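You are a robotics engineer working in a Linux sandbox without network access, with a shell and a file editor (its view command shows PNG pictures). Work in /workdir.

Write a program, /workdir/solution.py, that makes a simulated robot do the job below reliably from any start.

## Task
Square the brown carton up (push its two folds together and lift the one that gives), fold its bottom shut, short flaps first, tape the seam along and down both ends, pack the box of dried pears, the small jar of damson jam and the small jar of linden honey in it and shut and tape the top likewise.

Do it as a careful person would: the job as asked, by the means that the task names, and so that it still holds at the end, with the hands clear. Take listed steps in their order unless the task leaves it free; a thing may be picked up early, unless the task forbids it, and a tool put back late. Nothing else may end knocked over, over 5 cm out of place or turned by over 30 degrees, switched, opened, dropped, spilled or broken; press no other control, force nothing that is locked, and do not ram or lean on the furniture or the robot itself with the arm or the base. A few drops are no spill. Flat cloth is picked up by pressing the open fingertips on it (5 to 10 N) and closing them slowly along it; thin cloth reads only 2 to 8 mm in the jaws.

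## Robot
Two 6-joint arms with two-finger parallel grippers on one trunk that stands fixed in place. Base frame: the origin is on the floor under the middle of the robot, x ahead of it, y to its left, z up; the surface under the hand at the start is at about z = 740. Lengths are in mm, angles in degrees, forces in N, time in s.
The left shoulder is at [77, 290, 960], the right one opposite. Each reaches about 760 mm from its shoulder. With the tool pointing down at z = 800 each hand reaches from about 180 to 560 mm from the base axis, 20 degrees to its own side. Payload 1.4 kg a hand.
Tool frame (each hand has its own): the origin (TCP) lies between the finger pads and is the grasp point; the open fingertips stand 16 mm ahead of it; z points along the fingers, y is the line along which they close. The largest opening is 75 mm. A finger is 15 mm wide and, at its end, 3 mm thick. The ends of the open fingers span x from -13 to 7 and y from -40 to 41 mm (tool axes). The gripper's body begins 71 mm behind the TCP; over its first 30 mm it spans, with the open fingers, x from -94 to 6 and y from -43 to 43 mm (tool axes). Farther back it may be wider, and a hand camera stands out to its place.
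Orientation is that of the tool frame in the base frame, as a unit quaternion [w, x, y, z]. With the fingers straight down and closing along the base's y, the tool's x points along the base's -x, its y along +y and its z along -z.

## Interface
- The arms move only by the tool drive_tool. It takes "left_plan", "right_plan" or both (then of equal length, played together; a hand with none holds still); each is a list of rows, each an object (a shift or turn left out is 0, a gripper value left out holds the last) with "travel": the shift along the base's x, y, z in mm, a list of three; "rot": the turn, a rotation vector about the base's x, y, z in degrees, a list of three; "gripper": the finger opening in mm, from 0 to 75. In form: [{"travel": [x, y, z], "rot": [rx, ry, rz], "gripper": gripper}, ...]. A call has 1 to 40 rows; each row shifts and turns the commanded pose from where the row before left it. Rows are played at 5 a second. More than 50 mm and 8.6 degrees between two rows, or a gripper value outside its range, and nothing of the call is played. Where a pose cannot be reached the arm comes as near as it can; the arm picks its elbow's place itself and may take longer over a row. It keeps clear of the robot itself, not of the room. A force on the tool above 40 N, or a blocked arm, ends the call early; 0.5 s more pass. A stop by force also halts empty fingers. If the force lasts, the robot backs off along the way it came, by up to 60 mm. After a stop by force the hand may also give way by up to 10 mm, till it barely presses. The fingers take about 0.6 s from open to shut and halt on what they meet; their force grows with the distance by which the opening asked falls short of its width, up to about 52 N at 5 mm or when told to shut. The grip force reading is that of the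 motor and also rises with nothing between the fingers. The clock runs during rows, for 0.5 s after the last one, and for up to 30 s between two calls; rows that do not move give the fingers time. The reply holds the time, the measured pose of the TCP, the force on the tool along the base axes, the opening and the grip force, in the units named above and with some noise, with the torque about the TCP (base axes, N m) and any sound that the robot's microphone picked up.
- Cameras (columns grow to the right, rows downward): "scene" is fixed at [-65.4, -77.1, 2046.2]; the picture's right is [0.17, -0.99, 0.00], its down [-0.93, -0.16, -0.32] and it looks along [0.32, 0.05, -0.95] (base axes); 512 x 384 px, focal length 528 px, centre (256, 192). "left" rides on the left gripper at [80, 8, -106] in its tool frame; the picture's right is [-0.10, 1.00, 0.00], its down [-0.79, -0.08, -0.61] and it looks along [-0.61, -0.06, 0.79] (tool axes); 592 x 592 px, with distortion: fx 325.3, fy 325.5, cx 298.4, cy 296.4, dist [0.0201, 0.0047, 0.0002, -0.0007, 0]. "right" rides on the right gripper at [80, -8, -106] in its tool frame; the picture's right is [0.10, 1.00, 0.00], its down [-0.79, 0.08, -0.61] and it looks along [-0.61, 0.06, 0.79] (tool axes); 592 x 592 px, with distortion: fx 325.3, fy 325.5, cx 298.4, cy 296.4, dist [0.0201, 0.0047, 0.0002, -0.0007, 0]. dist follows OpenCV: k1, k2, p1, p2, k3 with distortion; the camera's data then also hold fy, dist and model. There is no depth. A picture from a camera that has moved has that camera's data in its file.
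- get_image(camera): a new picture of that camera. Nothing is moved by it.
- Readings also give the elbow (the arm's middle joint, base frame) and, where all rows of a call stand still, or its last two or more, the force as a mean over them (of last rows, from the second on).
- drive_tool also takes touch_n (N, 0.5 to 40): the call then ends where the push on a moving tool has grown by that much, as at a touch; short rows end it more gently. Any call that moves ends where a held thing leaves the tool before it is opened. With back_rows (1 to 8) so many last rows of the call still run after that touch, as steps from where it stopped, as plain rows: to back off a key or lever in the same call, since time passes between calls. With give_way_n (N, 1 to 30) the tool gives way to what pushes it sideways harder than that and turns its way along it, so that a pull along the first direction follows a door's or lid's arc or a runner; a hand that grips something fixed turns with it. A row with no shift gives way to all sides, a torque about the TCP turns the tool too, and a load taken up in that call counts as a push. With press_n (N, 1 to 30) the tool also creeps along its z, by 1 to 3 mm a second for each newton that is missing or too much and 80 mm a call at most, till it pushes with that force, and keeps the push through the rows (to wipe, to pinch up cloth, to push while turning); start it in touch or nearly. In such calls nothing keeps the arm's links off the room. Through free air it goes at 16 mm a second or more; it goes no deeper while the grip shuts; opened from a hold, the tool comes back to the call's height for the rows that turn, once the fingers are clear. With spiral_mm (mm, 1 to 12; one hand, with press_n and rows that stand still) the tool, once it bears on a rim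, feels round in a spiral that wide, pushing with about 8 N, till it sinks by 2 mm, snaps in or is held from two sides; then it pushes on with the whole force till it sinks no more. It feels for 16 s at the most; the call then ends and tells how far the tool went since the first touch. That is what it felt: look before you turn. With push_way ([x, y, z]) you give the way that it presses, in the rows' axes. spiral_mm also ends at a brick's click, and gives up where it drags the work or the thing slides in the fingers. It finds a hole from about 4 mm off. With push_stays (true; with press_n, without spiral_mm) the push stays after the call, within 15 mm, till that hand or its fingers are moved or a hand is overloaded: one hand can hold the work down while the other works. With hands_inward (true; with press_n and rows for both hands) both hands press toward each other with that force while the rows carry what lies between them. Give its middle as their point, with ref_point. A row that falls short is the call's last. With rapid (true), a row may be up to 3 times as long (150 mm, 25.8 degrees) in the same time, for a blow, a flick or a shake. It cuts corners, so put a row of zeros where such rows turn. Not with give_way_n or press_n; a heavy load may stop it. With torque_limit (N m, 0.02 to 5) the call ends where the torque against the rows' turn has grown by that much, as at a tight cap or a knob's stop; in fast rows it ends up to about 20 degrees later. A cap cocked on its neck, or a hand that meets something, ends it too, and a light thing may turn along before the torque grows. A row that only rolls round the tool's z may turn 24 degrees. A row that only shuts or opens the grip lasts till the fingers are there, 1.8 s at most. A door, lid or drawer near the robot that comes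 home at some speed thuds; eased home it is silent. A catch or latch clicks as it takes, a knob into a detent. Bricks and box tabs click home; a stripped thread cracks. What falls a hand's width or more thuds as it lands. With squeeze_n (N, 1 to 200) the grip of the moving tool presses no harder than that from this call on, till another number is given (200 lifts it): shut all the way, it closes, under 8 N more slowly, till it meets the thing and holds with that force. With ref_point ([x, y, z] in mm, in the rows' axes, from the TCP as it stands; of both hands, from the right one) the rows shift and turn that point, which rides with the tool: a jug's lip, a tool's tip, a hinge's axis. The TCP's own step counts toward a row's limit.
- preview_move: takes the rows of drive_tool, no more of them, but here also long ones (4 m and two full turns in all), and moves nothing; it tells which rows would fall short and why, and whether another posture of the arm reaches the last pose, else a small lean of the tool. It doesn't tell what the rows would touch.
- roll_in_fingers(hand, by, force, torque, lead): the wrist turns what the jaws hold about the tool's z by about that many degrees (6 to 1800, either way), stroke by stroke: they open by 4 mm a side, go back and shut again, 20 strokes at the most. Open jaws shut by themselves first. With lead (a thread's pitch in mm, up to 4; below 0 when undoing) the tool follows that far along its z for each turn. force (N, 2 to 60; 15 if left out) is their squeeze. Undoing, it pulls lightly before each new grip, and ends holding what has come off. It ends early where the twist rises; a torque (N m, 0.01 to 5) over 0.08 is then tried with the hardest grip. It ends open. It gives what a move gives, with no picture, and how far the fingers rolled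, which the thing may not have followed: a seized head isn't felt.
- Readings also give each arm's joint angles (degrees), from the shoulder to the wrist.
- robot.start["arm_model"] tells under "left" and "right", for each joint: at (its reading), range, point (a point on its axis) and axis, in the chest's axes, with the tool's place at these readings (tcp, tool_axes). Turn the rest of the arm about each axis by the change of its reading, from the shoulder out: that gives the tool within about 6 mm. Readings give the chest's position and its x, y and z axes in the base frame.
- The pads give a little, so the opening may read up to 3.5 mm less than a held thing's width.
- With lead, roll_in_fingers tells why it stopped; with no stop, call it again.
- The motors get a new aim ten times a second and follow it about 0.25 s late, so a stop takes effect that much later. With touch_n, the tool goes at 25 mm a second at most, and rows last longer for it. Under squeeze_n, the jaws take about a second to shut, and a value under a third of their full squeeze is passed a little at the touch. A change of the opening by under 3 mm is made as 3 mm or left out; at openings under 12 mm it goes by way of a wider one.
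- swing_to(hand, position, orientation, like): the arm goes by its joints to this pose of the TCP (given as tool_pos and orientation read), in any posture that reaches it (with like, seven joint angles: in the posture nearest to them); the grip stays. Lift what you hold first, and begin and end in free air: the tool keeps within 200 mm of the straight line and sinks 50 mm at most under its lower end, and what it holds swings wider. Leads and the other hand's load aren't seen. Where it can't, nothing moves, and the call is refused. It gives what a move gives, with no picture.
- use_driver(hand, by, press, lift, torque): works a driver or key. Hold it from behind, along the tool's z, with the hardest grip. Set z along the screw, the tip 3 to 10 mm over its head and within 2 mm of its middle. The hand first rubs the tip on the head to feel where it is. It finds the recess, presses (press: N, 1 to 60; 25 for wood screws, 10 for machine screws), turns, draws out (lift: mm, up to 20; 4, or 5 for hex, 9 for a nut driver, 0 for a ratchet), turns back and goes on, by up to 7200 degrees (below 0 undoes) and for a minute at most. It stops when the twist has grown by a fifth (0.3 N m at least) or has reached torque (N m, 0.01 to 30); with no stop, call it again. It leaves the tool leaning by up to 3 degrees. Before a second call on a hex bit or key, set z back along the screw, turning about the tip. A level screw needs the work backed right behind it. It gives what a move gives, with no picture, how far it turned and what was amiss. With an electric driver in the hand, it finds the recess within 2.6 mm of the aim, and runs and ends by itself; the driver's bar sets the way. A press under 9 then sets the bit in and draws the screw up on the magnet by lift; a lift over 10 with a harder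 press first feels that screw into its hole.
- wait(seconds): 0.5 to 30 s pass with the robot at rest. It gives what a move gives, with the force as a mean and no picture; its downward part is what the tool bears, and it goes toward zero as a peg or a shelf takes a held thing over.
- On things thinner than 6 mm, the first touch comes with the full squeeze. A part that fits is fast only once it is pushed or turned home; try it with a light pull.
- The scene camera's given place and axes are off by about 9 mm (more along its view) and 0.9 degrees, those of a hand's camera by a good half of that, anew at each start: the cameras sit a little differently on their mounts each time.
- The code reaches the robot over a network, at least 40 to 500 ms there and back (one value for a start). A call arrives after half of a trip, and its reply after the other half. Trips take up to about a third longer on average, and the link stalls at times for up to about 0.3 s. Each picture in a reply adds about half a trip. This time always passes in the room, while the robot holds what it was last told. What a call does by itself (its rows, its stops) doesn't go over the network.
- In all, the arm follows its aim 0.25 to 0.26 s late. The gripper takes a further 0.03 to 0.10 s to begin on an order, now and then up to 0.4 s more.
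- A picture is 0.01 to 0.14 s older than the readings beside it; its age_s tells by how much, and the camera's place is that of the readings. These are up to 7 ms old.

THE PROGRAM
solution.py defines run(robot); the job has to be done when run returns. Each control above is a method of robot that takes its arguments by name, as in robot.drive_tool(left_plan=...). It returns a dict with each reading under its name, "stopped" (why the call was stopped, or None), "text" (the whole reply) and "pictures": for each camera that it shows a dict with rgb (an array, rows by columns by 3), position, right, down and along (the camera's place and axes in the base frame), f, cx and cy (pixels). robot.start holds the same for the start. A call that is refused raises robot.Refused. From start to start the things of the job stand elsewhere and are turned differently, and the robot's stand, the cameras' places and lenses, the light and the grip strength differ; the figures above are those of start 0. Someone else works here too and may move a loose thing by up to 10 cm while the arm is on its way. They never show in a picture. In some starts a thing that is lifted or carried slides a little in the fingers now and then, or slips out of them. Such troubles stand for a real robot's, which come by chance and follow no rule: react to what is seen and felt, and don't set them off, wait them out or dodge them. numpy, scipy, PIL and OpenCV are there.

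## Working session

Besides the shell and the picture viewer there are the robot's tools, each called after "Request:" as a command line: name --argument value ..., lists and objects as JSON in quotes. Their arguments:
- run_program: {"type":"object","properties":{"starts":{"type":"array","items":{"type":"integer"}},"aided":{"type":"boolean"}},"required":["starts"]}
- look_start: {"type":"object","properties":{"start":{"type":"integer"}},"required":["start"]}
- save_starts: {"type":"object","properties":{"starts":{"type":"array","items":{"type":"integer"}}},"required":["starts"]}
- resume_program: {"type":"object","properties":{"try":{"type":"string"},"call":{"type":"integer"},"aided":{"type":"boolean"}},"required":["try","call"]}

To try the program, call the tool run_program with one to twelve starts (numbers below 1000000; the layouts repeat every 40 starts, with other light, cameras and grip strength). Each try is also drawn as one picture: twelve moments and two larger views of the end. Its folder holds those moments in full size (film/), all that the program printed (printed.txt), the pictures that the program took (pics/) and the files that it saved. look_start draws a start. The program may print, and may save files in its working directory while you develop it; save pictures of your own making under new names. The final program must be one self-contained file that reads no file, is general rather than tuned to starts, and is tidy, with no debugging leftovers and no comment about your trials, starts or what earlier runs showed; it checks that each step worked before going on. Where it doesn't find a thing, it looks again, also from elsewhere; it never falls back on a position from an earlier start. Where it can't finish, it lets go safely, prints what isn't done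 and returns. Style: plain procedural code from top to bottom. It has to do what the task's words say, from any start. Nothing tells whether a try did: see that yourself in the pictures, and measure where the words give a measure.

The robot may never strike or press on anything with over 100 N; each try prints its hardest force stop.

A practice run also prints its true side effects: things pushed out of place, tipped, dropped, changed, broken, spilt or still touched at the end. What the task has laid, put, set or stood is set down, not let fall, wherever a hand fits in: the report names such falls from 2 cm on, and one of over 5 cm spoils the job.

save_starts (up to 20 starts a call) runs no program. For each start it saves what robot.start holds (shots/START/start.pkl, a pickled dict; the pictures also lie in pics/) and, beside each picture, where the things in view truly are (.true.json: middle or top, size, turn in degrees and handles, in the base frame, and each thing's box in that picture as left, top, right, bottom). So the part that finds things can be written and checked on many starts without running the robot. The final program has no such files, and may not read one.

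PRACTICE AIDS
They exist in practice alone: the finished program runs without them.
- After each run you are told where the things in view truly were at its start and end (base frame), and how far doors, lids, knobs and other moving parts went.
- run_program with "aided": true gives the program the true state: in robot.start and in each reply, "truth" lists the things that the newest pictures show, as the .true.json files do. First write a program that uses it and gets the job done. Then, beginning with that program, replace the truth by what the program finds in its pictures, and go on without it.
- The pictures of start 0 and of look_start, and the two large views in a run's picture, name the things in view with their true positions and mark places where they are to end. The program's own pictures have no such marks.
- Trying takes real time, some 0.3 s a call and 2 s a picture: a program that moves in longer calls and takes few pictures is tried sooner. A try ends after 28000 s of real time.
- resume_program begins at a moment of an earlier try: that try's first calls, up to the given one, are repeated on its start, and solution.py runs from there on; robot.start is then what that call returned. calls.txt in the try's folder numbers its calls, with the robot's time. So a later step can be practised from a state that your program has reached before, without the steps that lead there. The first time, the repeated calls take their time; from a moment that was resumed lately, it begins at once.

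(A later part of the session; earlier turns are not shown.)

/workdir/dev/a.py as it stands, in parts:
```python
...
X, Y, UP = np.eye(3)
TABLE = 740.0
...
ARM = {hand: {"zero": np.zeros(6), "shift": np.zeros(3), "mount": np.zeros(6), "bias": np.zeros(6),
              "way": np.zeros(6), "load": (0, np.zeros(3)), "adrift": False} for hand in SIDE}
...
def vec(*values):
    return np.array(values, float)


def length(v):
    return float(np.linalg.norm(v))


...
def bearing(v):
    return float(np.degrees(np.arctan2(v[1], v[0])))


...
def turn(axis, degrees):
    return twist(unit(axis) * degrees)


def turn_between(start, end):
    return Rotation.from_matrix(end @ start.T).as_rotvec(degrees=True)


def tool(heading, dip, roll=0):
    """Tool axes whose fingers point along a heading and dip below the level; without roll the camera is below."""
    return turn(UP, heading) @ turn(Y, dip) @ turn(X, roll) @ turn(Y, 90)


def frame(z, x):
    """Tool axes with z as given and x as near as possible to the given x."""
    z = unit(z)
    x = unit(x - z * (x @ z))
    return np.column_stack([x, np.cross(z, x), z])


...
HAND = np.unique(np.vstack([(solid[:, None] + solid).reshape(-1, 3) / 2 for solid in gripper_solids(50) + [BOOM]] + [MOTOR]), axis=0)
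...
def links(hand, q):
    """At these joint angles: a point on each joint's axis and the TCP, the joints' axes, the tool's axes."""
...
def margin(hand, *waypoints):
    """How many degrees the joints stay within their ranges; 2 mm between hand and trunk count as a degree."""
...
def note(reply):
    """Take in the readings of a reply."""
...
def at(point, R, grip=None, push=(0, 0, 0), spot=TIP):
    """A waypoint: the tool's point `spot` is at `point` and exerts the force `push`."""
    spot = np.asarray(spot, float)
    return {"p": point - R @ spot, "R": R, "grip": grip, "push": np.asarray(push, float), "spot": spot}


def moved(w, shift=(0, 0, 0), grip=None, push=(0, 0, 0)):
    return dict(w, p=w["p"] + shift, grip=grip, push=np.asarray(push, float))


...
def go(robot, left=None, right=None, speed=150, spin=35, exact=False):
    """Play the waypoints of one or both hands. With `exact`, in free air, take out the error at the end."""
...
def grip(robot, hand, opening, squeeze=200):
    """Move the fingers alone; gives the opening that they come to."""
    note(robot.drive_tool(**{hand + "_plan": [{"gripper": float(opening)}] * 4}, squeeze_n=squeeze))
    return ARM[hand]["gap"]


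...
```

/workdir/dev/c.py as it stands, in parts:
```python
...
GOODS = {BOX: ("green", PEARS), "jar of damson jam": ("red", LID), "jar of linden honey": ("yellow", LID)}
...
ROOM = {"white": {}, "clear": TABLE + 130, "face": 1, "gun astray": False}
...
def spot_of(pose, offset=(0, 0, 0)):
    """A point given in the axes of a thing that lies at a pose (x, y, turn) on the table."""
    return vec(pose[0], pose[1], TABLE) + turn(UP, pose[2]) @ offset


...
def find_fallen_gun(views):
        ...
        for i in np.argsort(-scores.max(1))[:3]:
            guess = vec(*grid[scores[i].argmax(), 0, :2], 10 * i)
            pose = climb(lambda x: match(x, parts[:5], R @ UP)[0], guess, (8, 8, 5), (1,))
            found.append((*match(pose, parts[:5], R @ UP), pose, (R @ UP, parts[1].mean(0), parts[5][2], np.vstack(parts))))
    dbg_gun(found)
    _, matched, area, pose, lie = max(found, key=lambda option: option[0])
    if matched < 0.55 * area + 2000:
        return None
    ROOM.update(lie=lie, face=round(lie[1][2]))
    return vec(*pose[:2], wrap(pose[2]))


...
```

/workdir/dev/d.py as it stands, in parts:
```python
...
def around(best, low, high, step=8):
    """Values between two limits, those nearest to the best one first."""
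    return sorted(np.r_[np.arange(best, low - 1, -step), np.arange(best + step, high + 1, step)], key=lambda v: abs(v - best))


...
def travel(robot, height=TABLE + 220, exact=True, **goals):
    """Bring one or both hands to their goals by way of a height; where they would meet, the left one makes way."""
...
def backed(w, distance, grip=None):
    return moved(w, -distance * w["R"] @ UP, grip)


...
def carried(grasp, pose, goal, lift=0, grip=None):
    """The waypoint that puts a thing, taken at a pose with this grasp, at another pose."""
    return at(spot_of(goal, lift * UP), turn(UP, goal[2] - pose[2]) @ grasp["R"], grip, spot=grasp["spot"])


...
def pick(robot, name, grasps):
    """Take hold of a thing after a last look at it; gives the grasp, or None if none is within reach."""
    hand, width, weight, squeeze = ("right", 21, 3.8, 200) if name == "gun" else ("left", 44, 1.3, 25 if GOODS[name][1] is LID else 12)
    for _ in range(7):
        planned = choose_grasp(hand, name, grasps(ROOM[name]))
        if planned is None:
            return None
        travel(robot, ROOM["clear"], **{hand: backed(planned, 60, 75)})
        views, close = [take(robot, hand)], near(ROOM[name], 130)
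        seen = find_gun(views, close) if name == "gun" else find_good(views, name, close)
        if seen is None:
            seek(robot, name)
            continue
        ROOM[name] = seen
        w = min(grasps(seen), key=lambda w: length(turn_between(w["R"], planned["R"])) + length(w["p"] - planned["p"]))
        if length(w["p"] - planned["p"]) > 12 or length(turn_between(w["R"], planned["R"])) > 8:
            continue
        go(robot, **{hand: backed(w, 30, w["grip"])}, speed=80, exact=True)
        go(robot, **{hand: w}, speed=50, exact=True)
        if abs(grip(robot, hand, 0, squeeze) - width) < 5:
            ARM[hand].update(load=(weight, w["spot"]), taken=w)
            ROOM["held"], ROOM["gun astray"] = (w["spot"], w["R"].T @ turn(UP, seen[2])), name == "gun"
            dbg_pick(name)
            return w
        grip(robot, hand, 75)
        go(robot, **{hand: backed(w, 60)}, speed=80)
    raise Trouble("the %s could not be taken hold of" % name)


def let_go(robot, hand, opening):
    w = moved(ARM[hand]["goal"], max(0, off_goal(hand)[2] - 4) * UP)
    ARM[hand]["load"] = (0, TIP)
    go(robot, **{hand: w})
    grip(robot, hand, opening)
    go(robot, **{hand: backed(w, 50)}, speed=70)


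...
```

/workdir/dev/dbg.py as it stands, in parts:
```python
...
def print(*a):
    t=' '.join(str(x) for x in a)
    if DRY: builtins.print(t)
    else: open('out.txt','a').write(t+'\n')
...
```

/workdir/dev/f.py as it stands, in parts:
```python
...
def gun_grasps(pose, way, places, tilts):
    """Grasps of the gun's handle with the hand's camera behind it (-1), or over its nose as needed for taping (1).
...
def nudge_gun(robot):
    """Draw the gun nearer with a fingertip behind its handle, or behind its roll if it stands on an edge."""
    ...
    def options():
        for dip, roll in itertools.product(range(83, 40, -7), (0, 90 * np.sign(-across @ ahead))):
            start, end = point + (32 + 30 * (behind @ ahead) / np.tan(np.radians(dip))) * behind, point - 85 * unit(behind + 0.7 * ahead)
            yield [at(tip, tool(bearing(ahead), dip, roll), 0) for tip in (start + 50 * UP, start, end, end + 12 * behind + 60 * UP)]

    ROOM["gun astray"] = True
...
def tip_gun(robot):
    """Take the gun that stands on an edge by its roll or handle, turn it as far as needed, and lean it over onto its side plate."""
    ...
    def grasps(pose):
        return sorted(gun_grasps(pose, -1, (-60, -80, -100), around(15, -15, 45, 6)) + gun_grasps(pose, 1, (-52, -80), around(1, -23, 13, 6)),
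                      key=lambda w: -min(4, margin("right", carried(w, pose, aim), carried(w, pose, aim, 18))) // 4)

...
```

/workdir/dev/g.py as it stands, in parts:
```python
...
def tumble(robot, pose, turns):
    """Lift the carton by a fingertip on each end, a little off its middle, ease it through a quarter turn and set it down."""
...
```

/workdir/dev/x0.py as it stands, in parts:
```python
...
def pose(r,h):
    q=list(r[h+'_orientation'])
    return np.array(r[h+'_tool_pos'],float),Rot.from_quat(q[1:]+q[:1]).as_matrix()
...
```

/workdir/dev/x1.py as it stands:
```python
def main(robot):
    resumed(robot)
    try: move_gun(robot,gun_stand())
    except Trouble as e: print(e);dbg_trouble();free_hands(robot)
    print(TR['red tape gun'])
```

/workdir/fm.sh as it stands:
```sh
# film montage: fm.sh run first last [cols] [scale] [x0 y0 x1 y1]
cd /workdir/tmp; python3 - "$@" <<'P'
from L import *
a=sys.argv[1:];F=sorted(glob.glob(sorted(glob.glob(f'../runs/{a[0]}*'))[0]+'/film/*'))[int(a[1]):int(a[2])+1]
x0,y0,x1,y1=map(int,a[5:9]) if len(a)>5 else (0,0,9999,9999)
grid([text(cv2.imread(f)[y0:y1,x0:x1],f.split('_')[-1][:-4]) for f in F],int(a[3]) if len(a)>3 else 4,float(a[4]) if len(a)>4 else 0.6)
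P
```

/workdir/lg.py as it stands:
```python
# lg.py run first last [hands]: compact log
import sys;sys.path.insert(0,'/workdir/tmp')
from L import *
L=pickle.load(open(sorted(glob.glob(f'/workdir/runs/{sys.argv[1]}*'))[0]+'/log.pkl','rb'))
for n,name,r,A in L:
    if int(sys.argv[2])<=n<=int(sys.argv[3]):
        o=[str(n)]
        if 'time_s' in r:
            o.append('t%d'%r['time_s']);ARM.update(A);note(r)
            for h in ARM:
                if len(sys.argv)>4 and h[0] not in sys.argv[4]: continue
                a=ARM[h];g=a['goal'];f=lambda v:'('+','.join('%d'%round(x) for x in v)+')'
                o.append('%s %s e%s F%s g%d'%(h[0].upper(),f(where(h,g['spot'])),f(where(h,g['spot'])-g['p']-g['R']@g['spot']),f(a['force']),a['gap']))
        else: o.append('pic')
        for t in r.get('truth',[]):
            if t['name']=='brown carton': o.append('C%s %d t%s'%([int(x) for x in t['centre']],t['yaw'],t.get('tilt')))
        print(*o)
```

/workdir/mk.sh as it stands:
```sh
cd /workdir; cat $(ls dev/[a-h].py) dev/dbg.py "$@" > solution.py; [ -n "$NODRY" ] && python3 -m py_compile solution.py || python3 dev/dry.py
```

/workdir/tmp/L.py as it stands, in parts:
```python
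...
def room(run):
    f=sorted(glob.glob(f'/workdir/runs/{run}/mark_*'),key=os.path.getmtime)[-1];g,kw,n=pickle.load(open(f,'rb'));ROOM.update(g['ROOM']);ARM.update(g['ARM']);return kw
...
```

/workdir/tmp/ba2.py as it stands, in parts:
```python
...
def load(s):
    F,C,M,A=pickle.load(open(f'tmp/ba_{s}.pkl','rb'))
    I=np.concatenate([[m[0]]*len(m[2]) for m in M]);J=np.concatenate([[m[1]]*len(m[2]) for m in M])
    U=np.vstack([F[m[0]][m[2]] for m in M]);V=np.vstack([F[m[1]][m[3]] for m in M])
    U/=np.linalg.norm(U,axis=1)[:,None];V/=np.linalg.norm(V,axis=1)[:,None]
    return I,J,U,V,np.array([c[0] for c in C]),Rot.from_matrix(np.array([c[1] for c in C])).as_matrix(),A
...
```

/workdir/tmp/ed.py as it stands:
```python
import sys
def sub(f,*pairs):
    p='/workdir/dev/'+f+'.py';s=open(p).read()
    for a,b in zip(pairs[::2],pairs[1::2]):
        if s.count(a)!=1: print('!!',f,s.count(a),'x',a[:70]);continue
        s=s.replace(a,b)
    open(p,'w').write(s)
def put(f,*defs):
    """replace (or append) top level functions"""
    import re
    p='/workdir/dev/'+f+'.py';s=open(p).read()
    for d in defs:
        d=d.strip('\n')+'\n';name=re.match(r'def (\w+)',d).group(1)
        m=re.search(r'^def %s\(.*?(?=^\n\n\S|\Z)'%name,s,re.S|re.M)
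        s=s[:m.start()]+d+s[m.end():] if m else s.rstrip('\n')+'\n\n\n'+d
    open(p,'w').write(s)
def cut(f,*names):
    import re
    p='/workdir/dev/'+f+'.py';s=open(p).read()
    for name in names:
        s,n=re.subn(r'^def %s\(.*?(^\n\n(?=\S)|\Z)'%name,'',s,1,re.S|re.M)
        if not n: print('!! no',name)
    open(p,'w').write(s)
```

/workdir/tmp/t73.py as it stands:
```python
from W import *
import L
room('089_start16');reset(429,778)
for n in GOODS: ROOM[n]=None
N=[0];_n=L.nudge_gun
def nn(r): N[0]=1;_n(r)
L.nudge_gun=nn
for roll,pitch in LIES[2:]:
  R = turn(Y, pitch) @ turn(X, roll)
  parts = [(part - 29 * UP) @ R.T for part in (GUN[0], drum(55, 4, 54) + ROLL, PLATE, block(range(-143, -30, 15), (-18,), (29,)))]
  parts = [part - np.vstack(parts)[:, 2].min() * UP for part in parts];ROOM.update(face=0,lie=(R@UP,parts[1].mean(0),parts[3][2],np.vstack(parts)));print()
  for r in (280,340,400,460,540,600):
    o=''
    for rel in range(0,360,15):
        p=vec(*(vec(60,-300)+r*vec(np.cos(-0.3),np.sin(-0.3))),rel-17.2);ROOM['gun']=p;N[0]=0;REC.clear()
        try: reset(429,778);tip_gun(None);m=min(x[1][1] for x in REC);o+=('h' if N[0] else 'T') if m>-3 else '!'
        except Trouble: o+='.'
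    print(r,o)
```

Request:
resume_program --try "089_start6" --call 389 --aided true

```text
start 6: the program ran to its end; ended at 847 s after 25 calls; force stops 0; side effects: none; picture: runs/091_start6/film.png
truly, at the start (base frame, mm): brown carton middle [547.0, -95.0, 742.0], turned -107.0 degrees; box of dried pears middle [335.0, -14.0, 770.0], turned -51.0 degrees; brown carton inside top [504.0, -82.0, 813.0], turned -107.0 degrees; small jar of damson jam middle [499.0, 252.0, 776.0], turned 87.0 degrees; small jar of linden honey middle [302.0, 138.0, 776.0], turned 73.0 degrees; brown carton back bottom flap middle [423.0, -204.0, 751.0], turned to 0.0 degrees (shut 90.0, open 0.0); brown carton right bottom flap middle [418.0, -234.0, 744.0], turned to -0.0 degrees (shut 90.0, open 0.0); brown carton front bottom flap middle [464.0, -70.0, 742.0], turned to 0.0 degrees (shut 90.0, open 0.0); brown carton left bottom flap middle [477.0, -42.0, 748.0], turned to 0.0 degrees (shut 90.0, open 0.0); brown carton back wall middle [506.0, -229.0, 751.0], turned to 178.0 degrees (shut 90.0, open 0.0); brown carton left wall middle [556.0, -66.0, 748.0], turned to 2.0 degrees (shut 90.0, open 0.0); brown carton back top flap middle [589.0, -254.0, 751.0], turned to 0.0 degrees (shut 90.0, open 0.0); brown carton front top flap middle [629.0, -120.0, 742.0], turned to 0.0 degrees (shut 90.0, open 0.0); brown carton left top flap middle [635.0, -90.0, 748.0], turned to 0.0 degrees (shut 90.0, open 0.0)
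truly, at the end (base frame, mm): brown carton middle [478.0, -6.0, 861.0], turned 125.0 degrees; box of dried pears middle [296.0, 271.0, 770.0], turned -69.0 degrees; brown carton inside top [419.0, -47.0, 906.0], turned 125.0 degrees; small jar of damson jam middle [499.0, 252.0, 776.0], turned 87.0 degrees; small jar of linden honey middle [293.0, 400.0, 776.0], turned 131.0 degrees; red tape gun middle [420.0, -307.0, 827.0], turned 89.0 degrees; brown carton back wall middle [357.0, -82.0, 861.0], turned to 92.8 degrees (shut 90.0, open 0.0); brown carton back bottom flap middle [386.0, -62.0, 912.0], turned to 90.3 degrees (shut 90.0, open 0.0); brown carton left bottom flap middle [456.0, -98.0, 908.0], turned to 90.0 degrees (shut 90.0, open 0.0); brown carton left wall middle [475.0, -128.0, 861.0], turned to 87.2 degrees (shut 90.0, open 0.0); brown carton right wall middle [359.0, 40.0, 861.0], turned to 87.2 degrees (shut 90.0, open 0.0); brown carton back top flap middle [357.0, -82.0, 775.0], turned to -0.0 degrees (shut 90.0, open 0.0); brown carton right bottom flap middle [379.0, 9.0, 908.0], turned to 90.0 degrees (shut 90.0, open 0.0); brown carton left top flap middle [475.0, -127.0, 779.0], turned to 1.5 degrees (shut 90.0, open 0.0); brown carton front bottom flap middle [449.0, -26.0, 912.0], turned to 90.3 degrees (shut 90.0, open 0.0); brown carton right top flap middle [360.0, 40.0, 779.0], turned to -0.0 degrees (shut 90.0, open 0.0)
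truly, parts that move: brown carton back bottom flap turns from 90 (shut) to 0 (open) degrees: 0 at the start, 0 to 90.3 on the way, 90.3 at the end; brown carton right bottom flap turns from 90 (shut) to 0 (open) degrees: -0 at the start, -0 to 90 on the way, 90 at the end; brown carton front bottom flap turns from 90 (shut) to 0 (open) degrees: 0 at the start, 0 to 90.3 on the way, 90.3 at the end; brown carton left bottom flap turns from 90 (shut) to 0 (open) degrees: 0 at the start, 0 to 90 on the way, 90 at the end; brown carton back wall turns from 90 (shut) to 0 (open) degrees: 178 at the start, 92.8 to 178 on the way, 92.8 at the end; brown carton left wall turns from 90 (shut) to 0 (open) degrees: 2 at the start, 2 to 87.2 on the way, 87.2 at the end; brown carton back top flap turns from 90 (shut) to 0 (open) degrees: 0 at the start, 0 to 0 on the way, -0 at the end; brown carton front top flap turns from 90 (shut) to 0 (open) degrees: 0 at the start, 0 to 0 on the way, 0 at the end
```

```bash
cd /workdir; cut -c1-200 runs/$(ls runs | tail -1)/out.txt
```

```text
resumed 089_start6/mark_m4.389.pkl
404 fallen [6217, 2588, 10127, 21010, 4779] ('0.86', 68509, array([ 416.5, -305.2,   92.8]), array([0., 1., 0.])) [[420.0, -307.0, 827.0], 89.0, 90]
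the right hand finds no way to its work
404 move_gun line 1658 nudge_gun line 1595 first_fit line 832 L e-1,3,-1 F0,1,1 g75 R e-1,-4,2 F0,0,1 g75 C[478, -6, 861] y125 t90 Kb90 fb90 lb90 rb90 lw87
{'name': 'red tape gun', 'centre': [420.0, -307.0, 827.0], 'size': [307.0, 125.0, 58.0], 'yaw': 89.0, 'tilt': 90, 'foot_top_z': [671.0, 983.0], 'handles': [[419.0, -356.0, 908.0]]}
END call 414 t=846 cpu=8
```

```bash
cd /workdir; grep -n "^def " dev/f.py; sed -n '/^def move_gun/,/^def raise_gun/p' dev/f.py; sed -n '1650,1660p' solution.py
```

```text
8:def gun_grasps(pose, way, places, tilts):
17:def gun_stand():
22:def gun_on_end():
26:def hold_gun(foot, axes):
31:def lay_gun(robot, goal):
38:def carry_gun(robot, goal):
49:def nudge_gun(robot):
65:def tip_gun(robot):
86:def flip_gun(robot):
106:def move_gun(robot, goal):
130:def raise_gun(robot, pose):
141:def rolling(pose, hinge, along, height, pitch, forward=0, down=0, aside=0):
148:def shift_roller(error):
157:def aim_roller(robot, pose, hinge):
172:def tape_seam(robot, pose, hinge):
207:def lower_gun(robot):
214:def check_gun(robot):
223:def holding_gun(pose, lift):
228:def tape(robot, upright, second):
248:def gun_ready(pose):
def move_gun(robot, goal):
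    """Bring the lying gun to a pose, the right way up."""
    def grasps(pose):
        return sorted(gun_grasps(pose, -1, (-60, -80, -100), around(15, -15, 45, 6)) + gun_grasps(pose, 1, (-52, -80), around(1, -23, 13, 6)),
                      key=lambda w: -min(4, margin("right", carried(w, pose, aim), carried(w, pose, aim, 18))) // 4)

    if ROOM["gun astray"]:
        seek_gun(robot)
    for _ in range(12):
        aim = goal if ROOM["face"] > 0 else vec(400, -458, -99)
        if not ROOM["face"]:
            tip_gun(robot)
        elif length((ROOM["gun"] - aim)[:2]) < 22 and abs(wrap(ROOM["gun"][2] - aim[2])) < 7:
            if ROOM["face"] > 0:
                return
            flip_gun(robot)
        elif pick(robot, "gun", grasps):
            carry_gun(robot, aim)
        else:
            nudge_gun(robot)
        seek_gun(robot)
    raise Trouble("the tape gun could not be brought to its place")


def raise_gun(robot, pose):
            tip_gun(robot)
        elif length((ROOM["gun"] - aim)[:2]) < 22 and abs(wrap(ROOM["gun"][2] - aim[2])) < 7:
            if ROOM["face"] > 0:
                return
            flip_gun(robot)
        elif pick(robot, "gun", grasps):
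            carry_gun(robot, aim)
        else:
            nudge_gun(robot)
        seek_gun(robot)
    raise Trouble("the tape gun could not be brought to its place")
```

```bash
cd /workdir; sed -i 's/face=round(lie\[1\]\[2\])/face=round(lie[0][2])/' dev/c.py; NODRY=1 ./mk.sh dev/x.py dev/x1.py
```

```text
(no output)
```

Request:
resume_program --try "089_start6" --call 389 --aided true

```text
start 6: the program ran to its end; ended at 983 s after 87 calls; force stops 0; side effects: none; picture: runs/092_start6/film.png
truly, at the start (base frame, mm): brown carton middle [547.0, -95.0, 742.0], turned -107.0 degrees; box of dried pears middle [335.0, -14.0, 770.0], turned -51.0 degrees; brown carton inside top [504.0, -82.0, 813.0], turned -107.0 degrees; small jar of damson jam middle [499.0, 252.0, 776.0], turned 87.0 degrees; small jar of linden honey middle [302.0, 138.0, 776.0], turned 73.0 degrees; brown carton back bottom flap middle [423.0, -204.0, 751.0], turned to 0.0 degrees (shut 90.0, open 0.0); brown carton right bottom flap middle [418.0, -234.0, 744.0], turned to -0.0 degrees (shut 90.0, open 0.0); brown carton front bottom flap middle [464.0, -70.0, 742.0], turned to 0.0 degrees (shut 90.0, open 0.0); brown carton left bottom flap middle [477.0, -42.0, 748.0], turned to 0.0 degrees (shut 90.0, open 0.0); brown carton back wall middle [506.0, -229.0, 751.0], turned to 178.0 degrees (shut 90.0, open 0.0); brown carton left wall middle [556.0, -66.0, 748.0], turned to 2.0 degrees (shut 90.0, open 0.0); brown carton back top flap middle [589.0, -254.0, 751.0], turned to 0.0 degrees (shut 90.0, open 0.0); brown carton front top flap middle [629.0, -120.0, 742.0], turned to 0.0 degrees (shut 90.0, open 0.0); brown carton left top flap middle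 [635.0, -90.0, 748.0], turned to 0.0 degrees (shut 90.0, open 0.0)
truly, at the end (base frame, mm): brown carton middle [327.0, -28.0, 885.0], turned 174.0 degrees; box of dried pears middle [296.0, 271.0, 770.0], turned -69.0 degrees; brown carton inside top [322.0, -73.0, 814.0], turned 174.0 degrees; small jar of damson jam middle [499.0, 252.0, 776.0], turned 87.0 degrees; small jar of linden honey middle [293.0, 400.0, 776.0], turned 131.0 degrees; red tape gun middle [432.0, -453.0, 769.0], turned 54.0 degrees; brown carton front top flap middle [336.0, 57.0, 885.0], turned to 0.4 degrees (shut 90.0, open 0.0); brown carton right top flap middle [231.0, 65.0, 814.0], turned to -0.4 degrees (shut 90.0, open 0.0); brown carton front bottom flap middle [321.0, -79.0, 850.0], turned to 90.3 degrees (shut 90.0, open 0.0); brown carton right bottom flap middle [253.0, -68.0, 812.0], turned to 90.0 degrees (shut 90.0, open 0.0); brown carton back bottom flap middle [315.0, -78.0, 777.0], turned to 90.3 degrees (shut 90.0, open 0.0); brown carton left top flap middle [433.0, 43.0, 813.0], turned to 1.2 degrees (shut 90.0, open 0.0); brown carton left wall middle [425.0, -39.0, 813.0], turned to 87.3 degrees (shut 90.0, open 0.0); brown carton right wall middle [222.0, -17.0, 813.0], turned to 87.3 degrees (shut 90.0, open 0.0); folded green t-shirt middle [427.0, 690.0, 771.0], turned -89.0 degrees; folded blue t-shirt middle [430.0, 695.0, 750.0], turned -91.0 degrees
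truly, parts that move: brown carton back bottom flap turns from 90 (shut) to 0 (open) degrees: 0 at the start, 0 to 90.3 on the way, 90.3 at the end; brown carton right bottom flap turns from 90 (shut) to 0 (open) degrees: -0 at the start, -0 to 90 on the way, 90 at the end; brown carton front bottom flap turns from 90 (shut) to 0 (open) degrees: 0 at the start, 0 to 90.3 on the way, 90.3 at the end; brown carton left bottom flap turns from 90 (shut) to 0 (open) degrees: 0 at the start, 0 to 90 on the way, 90 at the end; brown carton back wall turns from 90 (shut) to 0 (open) degrees: 178 at the start, 92.7 to 178 on the way, 92.7 at the end; brown carton left wall turns from 90 (shut) to 0 (open) degrees: 2 at the start, 2 to 87.3 on the way, 87.3 at the end; brown carton back top flap turns from 90 (shut) to 0 (open) degrees: 0 at the start, -9.6 to 4 on the way, 4 at the end; brown carton front top flap turns from 90 (shut) to 0 (open) degrees: 0 at the start, 0 to 10.2 on the way, 0.4 at the end
```

```bash
cd /workdir; cut -c1-200 runs/$(ls runs | tail -1)/out.txt; echo; tail -22 runs/089_start2/out.txt | cut -c1-220; echo; cut -c1-200 runs/089_start3/out.txt
```

```text
resumed 089_start6/mark_m4.389.pkl
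404 fallen [6817, 3382, 10066, 20985, 9246] ('0.85', 69295, array([ 417.4, -305.8,   92.5]), array([0., 1., 0.])) [[420.0, -307.0, 827.0], 89.0, 90]
   ! 411 the right wrist leant on something, up to 5 N
   ! 412 the right wrist leant on something, up to 5 N
   ! 413 the right wrist leant on something, up to 4 N
   ! 414 the right wrist leant on something, up to 5 N
429 fallen [2444, 2584, 11370, 24469, 9355] ('0.85', 83809, array([ 416.9, -365.7,   89.3]), array([0., 1., 0.])) [[419.0, -367.0, 827.0], 86.0, 90]
454 fallen [23668, 9844, 5763, 3527, 4991] ('0.92', 51487, array([ 495.4, -305.8,  183.5]), array([0., 0., 1.])) [[496.0, -305.0, 769.0], -176.0, 0]
464 pick gun [ 495. -308. -177.] err [-2.1 -1.7]
{'name': 'red tape gun', 'centre': [432.0, -453.0, 769.0], 'size': [307.0, 125.0, 58.0], 'yaw': 54.0, 'tilt': 0, 'foot_top_z': [740.0, 798.0], 'handles': [[391.0, -539.0, 769.0]]}
END call 476 t=983 cpu=25

408 standing [424 -77 -52  87] 0.92 err [0.7 1.5 1.1] 
423 standing [410 -79 -95  87] 0.94 err [-0.3 -0.   0.6] 
427 tumbled [409 -81 -96 147] 0.94  
427 turns 2 L e2,4,1 F2,-1,0 g75 R e0,0,-2 F2,0,1 g75 C[481, -90, 861] y84 t90 Kb90 fb90 lb89 rb89 lw87
438 tumbled [466 -85 -98 169] 0.96  
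438 turns 1 L e3,4,2 F0,0,-3 g75 R e0,1,1 F0,-1,-2 g75 C[433, -83, 885] y82 t180 Kb90 fb90 lb89 rb89 lw87
Trouble in turning the carton over: the right hand finds no way to its work.
438 turn_over line 1761 tumble line 1747 first_fit line 805 L e3,4,2 F0,0,-3 g75 R e0,1,1 F0,-1,-2 g75 C[433, -83, 885] y82 t180 Kb90 fb90 lb89 rb89 lw87
448 tumbled [468 -84 -98 173] 0.97  
448 turns 1 L e-3,-3,0 F-3,1,-2 g75 R e-4,3,-1 F-2,-2,-2 g75 C[433, -83, 885] y82 t180 Kb90 fb90 lb89 rb89 lw87
Trouble in turning the carton over: the right hand finds no way to its work.
448 turn_over line 1761 tumble line 1747 first_fit line 805 L e-3,-3,0 F-3,1,-2 g75 R e-4,3,-1 F-2,-2,-2 g75 C[433, -83, 885] y82 t180 Kb90 fb90 lb89 rb89 lw87
458 tumbled [472 -85 -98 181] 0.97  
458 turns 1 L e-2,-1,0 F-3,2,-2 g75 R e-2,2,0 F-2,-2,-3 g75 C[433, -83, 885] y82 t180 Kb90 fb90 lb89 rb89 lw87
Trouble in turning the carton over: the right hand finds no way to its work.
458 turn_over line 1761 tumble line 1747 first_fit line 805 L e-2,-1,0 F-3,2,-2 g75 R e-2,2,0 F-2,-2,-3 g75 C[433, -83, 885] y82 t180 Kb90 fb90 lb89 rb89 lw87
468 tumbled [472 -86 -98 181] 0.97  
468 turns 1 L e-2,1,-2 F-4,1,-2 g75 R e-1,2,-1 F-2,-2,-4 g75 C[433, -83, 885] y82 t180 Kb90 fb90 lb89 rb89 lw87
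Trouble in turning the carton over: the right hand finds no way to its work.
468 turn_over line 1761 tumble line 1747 first_fit line 805 L e-2,1,-2 F-4,1,-2 g75 R e-1,2,-1 F-2,-2,-4 g75 C[433, -83, 885] y82 t180 Kb90 fb90 lb89 rb89 lw87
FAILED turning the carton over
END call 474 t=927 cpu=35

{'near': 140, 'left': 500, 'right': -800, 'back': 630, 'work': 415} [ 399.3 -528.    16.4]
MARK m0 call 44 t=69 
Trouble in making room: the left hand finds no way to its work.
50 make_room line 1133 park line 1114 pull_nearer line 1097 first_fit line 805 L e2,-4,2 F1,0,2 g75 R e0,0,-1 F2,0,2 g0 C[350, -147, 742] y-71 t0
Trouble in making room: the left hand finds no way to its work.
63 make_room line 1133 park line 1114 pull_nearer line 1097 first_fit line 805 L e2,-3,4 F1,0,1 g75 R e0,0,2 F0,0,2 g20 C[350, -147, 742] y-71 t0
Trouble in making room: the left hand finds no way to its work.
76 make_room line 1133 park line 1114 pull_nearer line 1097 first_fit line 805 L e2,-3,3 F1,0,1 g75 R e-1,-1,1 F1,-1,2 g40 C[350, -147, 742] y-71 t0
Trouble in making room: the left hand finds no way to its work.
89 make_room line 1133 park line 1114 pull_nearer line 1097 first_fit line 805 L e2,-2,3 F0,-1,1 g75 R e0,-1,1 F2,-2,2 g60 C[350, -147, 742] y-71 t0
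FAILED making room
END call 99 t=151 cpu=17
```

```bash
cd /workdir; python3 lg.py 092_start6 404 440 r | grep -v " pic " | cut -c1-100; cd tmp; cat > t74.py <<'E'
from L import *
lg=pickle.load(open('/workdir/runs/092_start6/log.pkl','rb'))
for n,name,r,A in lg:
    if n in (408,409,410,411,412,413,414,433,435,436,437,438) and 'time_s' in r:
        ARM.update(A);note(r);P=links('right',ARM['right']['q'])[0];print(n,ARM['right']['R'][:,2]*10,ARM['right']['R'][:,0]*10,P[3:].round().tolist(),r['text'].split('\n')[0][:60])
E
python3 t74.py; cd ..; ./fm.sh 092_start6 0 11 4 0.6
```

```text
405 t839 R (441,-252,788) e(-1,3,8) F(-2,-2,7) g74 C[480, -5, 861] 125 t90
406 t840 R (441,-251,787) e(-1,4,7) F(-4,-3,10) g74 C[480, -5, 861] 125 t90
407 t841 R (443,-250,786) e(1,5,5) F(-4,-4,12) g74 C[482, -4, 861] 125 t90
408 t842 R (445,-249,786) e(3,6,6) F(-2,-2,12) g74 C[483, -3, 861] 125 t90
409 t845 R (458,-226,762) e(14,59,22) F(-6,1,25) g74 C[488, 0, 861] 125 t90
410 t849 R (459,-224,761) e(16,60,21) F(-4,2,23) g0 C[488, 1, 861] 125 t90
411 t856 R (450,-284,739) e(7,1,-1) F(-2,-4,3) g0 C[341, -57, 885] 170 t180
412 t857 R (452,-285,740) e(8,-1,0) F(-2,-3,2) g0 C[341, -57, 885] 170 t180
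413 t859 R (451,-285,741) e(8,-1,1) F(-2,-5,2) g37 C[341, -57, 885] 170 t180
414 t860 R (438,-243,756) e(6,0,-10) F(-3,-4,1) g37 C[327, -27, 886] 174 t179
415 t864 R (436,-232,741) e(-4,-2,1) F(1,1,1) g74 C[327, -28, 885] 174 t180
416 t866 R (442,-229,743) e(2,1,3) F(1,0,2) g74 C[327, -28, 885] 174 t180
418 t868 R (589,-328,744) e(-1,2,4) F(2,0,1) g74 C[327, -28, 885] 174 t180
419 t870 R (592,-330,745) e(2,0,5) F(2,1,2) g74 C[327, -28, 885] 174 t180
421 t872 R (597,-523,745) e(-3,-3,5) F(2,0,2) g74 C[327, -28, 885] 174 t180
422 t873 R (601,-525,746) e(1,-5,6) F(3,-2,1) g74 C[327, -28, 885] 174 t180
424 t875 R (475,-679,738) e(-5,1,-2) F(4,-2,1) g74 C[327, -28, 885] 174 t180
425 t877 R (480,-684,741) e(0,-4,1) F(4,-3,2) g74 C[327, -28, 885] 174 t180
427 t880 R (382,-463,742) e(2,7,2) F(0,-2,2) g74 C[327, -28, 885] 174 t180
428 t881 R (387,-466,744) e(7,4,4) F(1,-2,2) g74 C[327, -28, 885] 174 t180
430 t894 R (444,-313,778) e(-1,3,-3) F(0,0,2) g74 C[327, -28, 885] 174 t180
431 t895 R (444,-315,777) e(0,1,-4) F(3,1,-1) g74 C[327, -28, 885] 174 t180
432 t896 R (444,-315,777) e(-1,1,-3) F(2,1,-2) g74 C[327, -28, 885] 174 t180
433 t898 R (446,-317,781) e(1,-1,1) F(3,1,0) g74 C[327, -28, 885] 174 t180
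434 t900 R (445,-347,747) e(0,-1,7) F(0,0,1) g74 C[327, -28, 885] 174 t180
435 t903 R (447,-348,747) e(3,-2,7) F(-2,0,3) g54 C[327, -28, 885] 174 t180
436 t910 R (445,-342,738) e(0,4,-2) F(-2,-3,0) g54 C[327, -28, 885] 174 t180
437 t910 R (441,-343,738) e(-3,3,-2) F(-4,-3,1) g54 C[327, -28, 885] 174 t180
438 t912 R (442,-343,740) e(-2,3,0) F(-3,-2,0) g64 C[327, -28, 885] 174 t180
439 t913 R (440,-303,773) e(5,1,7) F(-4,-3,0) g64 C[327, -28, 885] 174 t180
440 t917 R (436,-233,740) e(-4,-3,0) F(0,2,0) g74 C[327, -28, 885] 174 t180
408 [ 0.3 -5.6 -8.2] [-0.3  8.2 -5.7] [[424.0, -166.0, 1102.0], [411.0, -171.0, 1030.0], [413.0, -205.0, 980.0], [415.0, -229.0, 868.0]] time_s: 842.8
409 [ 0.7 -4.3 -9. ] [-0.3  9.  -4.3] [[418.0, -186.0, 1087.0], [413.0, -187.0, 1013.0], [418.0, -213.0, 959.0], [424.0, -219.0, 844.0]] time_s: 845.3
410 [ 0.8 -4.2 -9. ] [-0.3  9.  -4.3] [[418.0, -186.0, 1086.0], [414.0, -188.0, 1012.0], [419.0, -213.0, 958.0], [426.0, -219.0, 844.0]] time_s: 849.6
411 [ 2.5 -8.2 -5.1] [-9.1 -0.3 -4.1] [[466.0, -80.0, 982.0], [445.0, -91.0, 912.0], [461.0, -140.0, 881.0], [447.0, -228.0, 809.0]] time_s: 856.5
412 [ 2.6 -8.3 -5. ] [-9.1 -0.3 -4.2] [[466.0, -79.0, 982.0], [445.0, -90.0, 911.0], [461.0, -140.0, 881.0], [448.0, -229.0, 810.0]] time_s: 857.4
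413 [ 2.6 -8.3 -5. ] [-9.1 -0.3 -4.1] [[466.0, -79.0, 981.0], [445.0, -90.0, 911.0], [460.0, -140.0, 881.0], [448.0, -229.0, 810.0]] time_s: 859.0
414 [ 2.6 -8.3 -5. ] [-9.1 -0.5 -4. ] [[457.0, -29.0, 992.0], [430.0, -47.0, 926.0], [446.0, -97.0, 896.0], [434.0, -187.0, 825.0]] time_s: 860.5
433 [-0.  -5.9 -8.1] [ 0.2  8.1 -5.9] [[427.0, -230.0, 1096.0], [417.0, -231.0, 1023.0], [416.0, -267.0, 974.0], [417.0, -293.0, 863.0]] time_s: 898.1
435 [ 0.  -5.8 -8.1] [ 0.2  8.1 -5.8] [[421.0, -262.0, 1062.0], [416.0, -263.0, 988.0], [416.0, -298.0, 939.0], [418.0, -324.0, 828.0]] time_s: 903.1
436 [ 1.9 -8.2 -5.5] [-9.2  0.4 -3.8] [[470.0, -151.0, 990.0], [457.0, -155.0, 917.0], [468.0, -204.0, 885.0], [447.0, -289.0, 810.0]] time_s: 910.0
437 [ 1.8 -8.2 -5.4] [-9.3  0.5 -3.7] [[470.0, -151.0, 989.0], [456.0, -156.0, 917.0], [466.0, -205.0, 884.0], [445.0, -290.0, 810.0]] time_s: 910.8
438 [ 1.8 -8.2 -5.4] [-9.2  0.5 -3.8] [[470.0, -150.0, 990.0], [456.0, -155.0, 918.0], [467.0, -204.0, 885.0], [445.0, -290.0, 811.0]] time_s: 912.3
```

View /workdir/tmp/m.png

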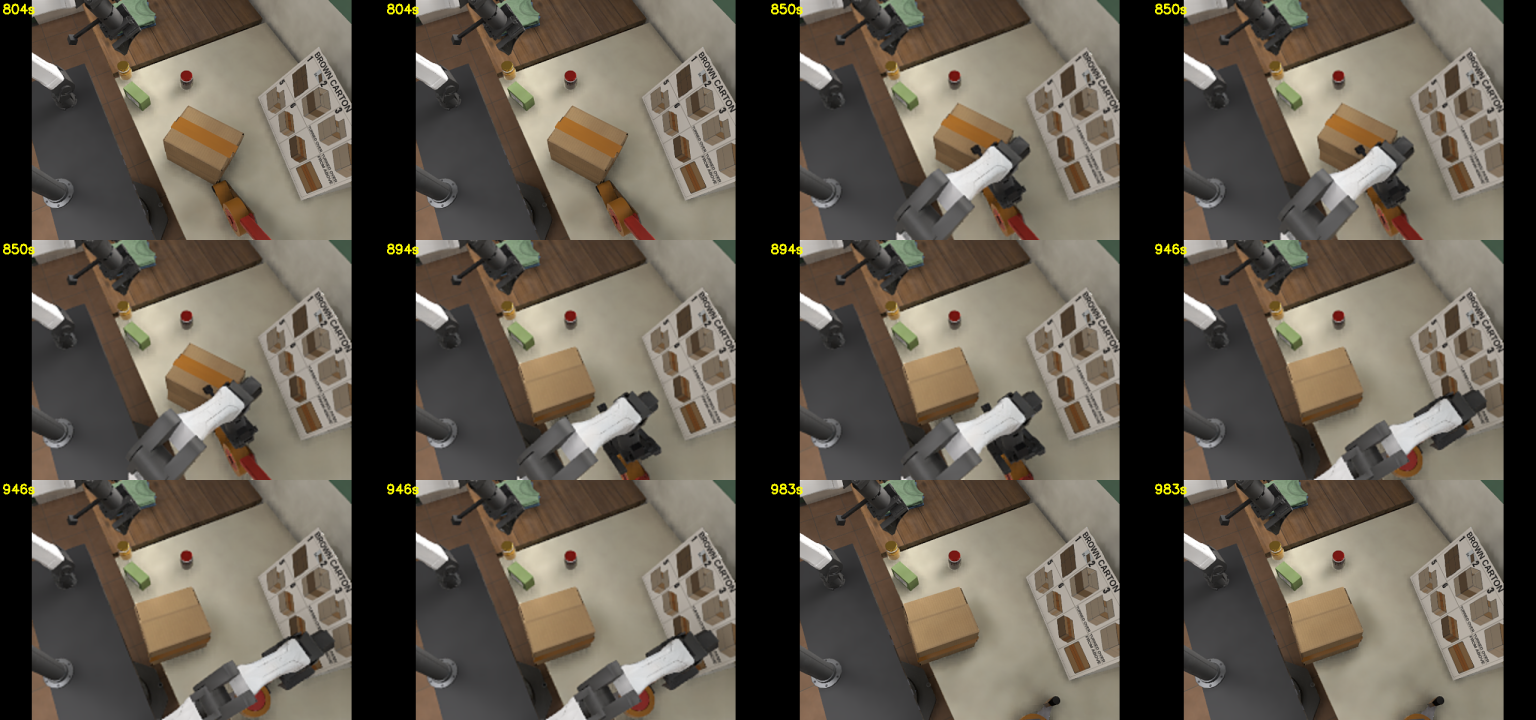

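```bash
cd /workdir/tmp; cat > e1.py <<'E'
from ed import *
put('f','''def tip_gun(robot):
    """Take the gun that stands on an edge by its roll or handle, lead it to a free place, and lean it over onto its side plate."""
    pose, (hub, roll, handle, corners) = ROOM["gun"], ROOM["lie"]
    pivot, holds = roll * X - 27 * hub, ((roll - 2 * hub, 38), (handle, 6))
    for swerve, tilt, way, (point, depth) in itertools.product(around(0, -180, 180, 30), around(0, -48, 48, 12), (1, -1), holds):
        R = frame(X * np.tan(np.radians(tilt)) - UP, way * X)
        tcp, start, end = point - depth * R @ UP, vec(*spot_of(pose, pivot)[:2], pose[2]), vec(ROOM["work"] + 30, -460, pose[2] + swerve)
        path = [at(spot_of(p), turn(UP, p[2]) @ turn(np.cross(hub, UP), lean) @ R, spot=(pivot - tcp) @ R)
                for p, lean in ((start, 0), (end - swerve * UP, 0), (end - swerve / 2 * UP, 0), (end, 0), (end, 25), (end, 50))]
        whole = [backed(path[0], 50, 75), *path, backed(path[-1], 50)]
        if cdist(HAND[HAND[:, 2] < -58], (corners - tcp) @ R).min() > 28 and off_carton(*whole) and margin("right", *whole) > 3:
            ROOM["gun astray"] = True
            travel(robot, TABLE + 260, right=whole[0])
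            go(robot, right=path[0], speed=28)
            if grip(robot, "right", 0, 30) > 20:
                go(robot, right=path, speed=60, spin=20)
            let_go(robot, "right", ARM["right"]["gap"] / 2 + 37)
            return
    nudge_gun(robot)
''')
sub('f','def gun_stand():','''def off_carton(*waypoints):
    """Whether the hand keeps clear of the standing carton."""
    points = np.vstack([HAND @ w["R"].T + w["p"] for w in waypoints]) - spot_of(ROOM["carton"])
    return (np.abs(points @ turn(UP, ROOM["carton"][2])) > (120, 90, ROOM["clear"] - TABLE - 15)).any(1).all()


def gun_stand():''',
'''        return sorted(gun_grasps(pose, -1, (-60, -80, -100), around(15, -15, 45, 6)) + gun_grasps(pose, 1, (-52, -80), around(1, -23, 13, 6)),
                      key=lambda w: -min(4, margin("right", carried(w, pose, aim), carried(w, pose, aim, 18))) // 4)
''','''        ways = gun_grasps(pose, -1, (-60, -80, -100), around(15, -15, 45, 6)) + gun_grasps(pose, 1, (-52, -80), around(1, -23, 13, 6))
        return sorted(filter(off_carton, ways), key=lambda w: -min(4, margin("right", carried(w, pose, aim), carried(w, pose, aim, 18))) // 4)
''','''            yield [at(tip, tool(bearing(ahead), dip, roll), 0) for tip in (start + 50 * UP, start, end, end + 12 * behind + 60 * UP)]
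''','''            yield [at(tip, tool(bearing(ahead), dip, roll), 0) for tip in (start + 50 * UP, start, end, end + 12 * behind + 60 * UP)]
''')
sub('d','''        w = min(grasps(seen), key=''','''        w = min(grasps(seen) or [moved(planned, 99 * UP)], key=''')
E
python3 e1.py; sed -n '/^def pick/,/^def let_go/p' ../dev/d.py; sed -i "s/^for n in GOODS: ROOM\[n\]=None/ROOM['clear']=TABLE+241\n&/; s/r\*vec(np.cos(-0.3),np.sin(-0.3))),rel-17.2)/r*vec(1,-0.05)),rel-3)/; s/(280,340,400,460,540,600)/(300,360,420,500)/" t73.py; python3 t73.py
```

```text
def pick(robot, name, grasps):
    """Take hold of a thing after a last look at it; gives the grasp, or None if none is within reach."""
    hand, width, weight, squeeze = ("right", 21, 3.8, 200) if name == "gun" else ("left", 44, 1.3, 25 if GOODS[name][1] is LID else 12)
    for _ in range(7):
        planned = choose_grasp(hand, name, grasps(ROOM[name]))
        if planned is None:
            return None
        travel(robot, ROOM["clear"], **{hand: backed(planned, 60, 75)})
        views, close = [take(robot, hand)], near(ROOM[name], 130)
        seen = find_gun(views, close) if name == "gun" else find_good(views, name, close)
        if seen is None:
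            seek(robot, name)
            continue
        ROOM[name] = seen
        w = min(grasps(seen) or [moved(planned, 99 * UP)], key=lambda w: length(turn_between(w["R"], planned["R"])) + length(w["p"] - planned["p"]))
        if length(w["p"] - planned["p"]) > 12 or length(turn_between(w["R"], planned["R"])) > 8:
            continue
        go(robot, **{hand: backed(w, 30, w["grip"])}, speed=80, exact=True)
        go(robot, **{hand: w}, speed=50, exact=True)
        if abs(grip(robot, hand, 0, squeeze) - width) < 5:
            ARM[hand].update(load=(weight, w["spot"]), taken=w)
            ROOM["held"], ROOM["gun astray"] = (w["spot"], w["R"].T @ turn(UP, seen[2])), name == "gun"
            dbg_pick(name)
            return w
        grip(robot, hand, 75)
        go(robot, **{hand: backed(w, 60)}, speed=80)
    raise Trouble("the %s could not be taken hold of" % name)


def let_go(robot, hand, opening):

300 TTTTTTTTTTTTTTTTTTTTTTTT
360 TTTTTThhTTTTTTTTTTThTTTT
420 TTTTTThhhTTTTTTTTTTThTTT
500 TTTTTThhhhhTTTTTTThTTTTT

300 TTTTTTTTTTTTTTTTTTTTTTTT
360 TTTTTTTTTTTTTTTTTTTTTTTT
420 TTTTTThTTTTTTTTTTTTTTTTT
500 TTThThhhTTTTTTTTTThhhhTT

300 TTTTTTTTTTTTTTTTTTTTTTTT
360 TTTTTThTTTTTTTTTTTTTTTTT
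420 TTTTTTThhTTTTTTTTTTTTTTT
500 TTTTTThhhhTTTTTTTThTTTTT
```

```bash
cd /workdir/tmp; cat > e1.py <<'E'
from ed import *
sub('d','''        w = min(grasps(seen) or [moved(planned, 99 * UP)], key=lambda w: length(turn_between(w["R"], planned["R"])) + length(w["p"] - planned["p"]))
        if length(''','''        w = min(grasps(seen), key=lambda w: length(turn_between(w["R"], planned["R"])) + length(w["p"] - planned["p"]), default=None)
        if w is None or length(''')
E
python3 e1.py; cat t66.py; cat > t75.py <<'E'
from W import *
import L
room('089_start2');print({k:ROOM[k] for k in ('gun','back','near',*GOODS)})
_hr=L.hand_room
for hr in (_hr,lambda w:99):
  L.hand_room=hr
  for yaw in (-104,-98,-92,-86):
    o=''
    for y in (-100,-85,-70,-55):
      for x in range(400,500,10):
        try: tumble(None,vec(x,y,yaw),1);o+='T'
        except Trouble as e: o+=str(e)[4]
      o+=' '
    print(yaw,o)
E
python3 t75.py; grep -h "tumbled" ../runs/089_*/out.txt | cut -c1-40 | paste - - - | head -20
```

```text
from W import *
import L
def f(work,dx,dy,dyaw,turns):
    reset(work,work+142);ROOM['gun']=gun_stand();ROOM[BOX]=vec(work,228,0);p=vec(work+dx,-70+dy,-94+dyaw)
    look(Ideal(), spot_of(p, 90 * UP), 440, 50, None, -20, TABLE + 230)
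    tumble(Ideal(),p,turns)
    if dx>0 and dy>0 and dyaw>0: print(turns,[(round(bearing(ARM[h]['R'][:,2])),round(-np.degrees(np.arcsin(ARM[h]['R'][2,2])))) for h in ARM])
ALL[0]=1
for t in (2,1,-1): sweep(f,list(itertools.product((385,429),(-20,15),(-15,15),(-5,5),(t,))))
{'gun': array([ 425., -450.,   54.]), 'back': np.float64(659.4371543064249), 'near': np.float64(140.0), 'box of dried pears': array([304.2, 260.1,  42.4]), 'jar of damson jam': array([289. , 377.1,   0. ]), 'jar of linden honey': array([396.4, 379.2,   0. ])}
-104 TTTTTrrrrr TTTTTTTTTT TTTTTTTTTT TTTTTTTTTT 
-98 TTTrrrrrrr TTTTTrTrrr TTTTTTTTTT TTTTTTTTTT 
-92 Trrrrrrrrr TTTTrrrrrr TTTTTTTTTT TTTTTTTTTT 
-86 rrrrrrrrrr TTTTrrrrrr TTTTTTTTTT TTTTTTTTTT 
-104 TTTTTTTTTT TTTTTTTTTT TTTTTTTTTT TTTTTTTTTT 
-98 TTTTTTTTTT TTTTTTTTTT TTTTTTTTTT TTTTTTTTTT 
-92 TTTTTTTTTT TTTTTTTTTT TTTTTTTTTT TTTTTTTTTT 
-86 TTTTTTTTTT TTTTTTTTTT TTTTTTTTTT TTTTTTTTTT 
408 tumbled [411 -79 -97 151] 0.96  	419 tumbled [459 -80 -98 170] 0.96  	428 tumbled [ 460  -77 -101  180] 0.96  
439 tumbled [ 460  -71 -103  184] 0.97  	450 tumbled [ 461  -71 -104  180] 0.95  	460 tumbled [ 462  -63 -107  185] 0.97  
470 tumbled [ 471  -67 -109  157] 0.96  	492 tumbled [415 -78 -95 152] 0.95  	501 tumbled [465 -81 -96 172] 0.95  
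512 tumbled [ 464  -81 -101  156] 0.92  	427 tumbled [409 -81 -96 147] 0.94  	438 tumbled [466 -85 -98 169] 0.96  
448 tumbled [468 -84 -98 173] 0.97  	458 tumbled [472 -85 -98 181] 0.97  	468 tumbled [472 -86 -98 181] 0.97  
418 tumbled [410 -79 -96 154] 0.96  	429 tumbled [462 -84 -96 172] 0.95  	439 tumbled [ 461  -82 -100  158] 0.94  
482 tumbled [422 -72 -97 149] 0.92  	492 tumbled [467 -75 -97 167] 0.94  	503 tumbled [ 472  -78 -103  156] 0.94  
443 tumbled [410 -79 -97 151] 0.94  	452 tumbled [468 -80 -97 185] 0.97  	462 tumbled [ 465  -78 -102  155] 0.96  
415 tumbled [414 -78 -98 156] 0.94  	426 tumbled [459 -75 -98 166] 0.94  	436 tumbled [ 458  -75 -100  160] 0.96  
437 tumbled [410 -79 -95 151] 0.93  	448 tumbled [462 -79 -97 169] 0.95  	458 tumbled [ 457  -78 -101  155] 0.95  
412 tumbled [405 -81 -96 146] 0.94  	421 tumbled [448 -85 -96 167] 0.95  	432 tumbled [440 -85 -99 152] 0.95  
```

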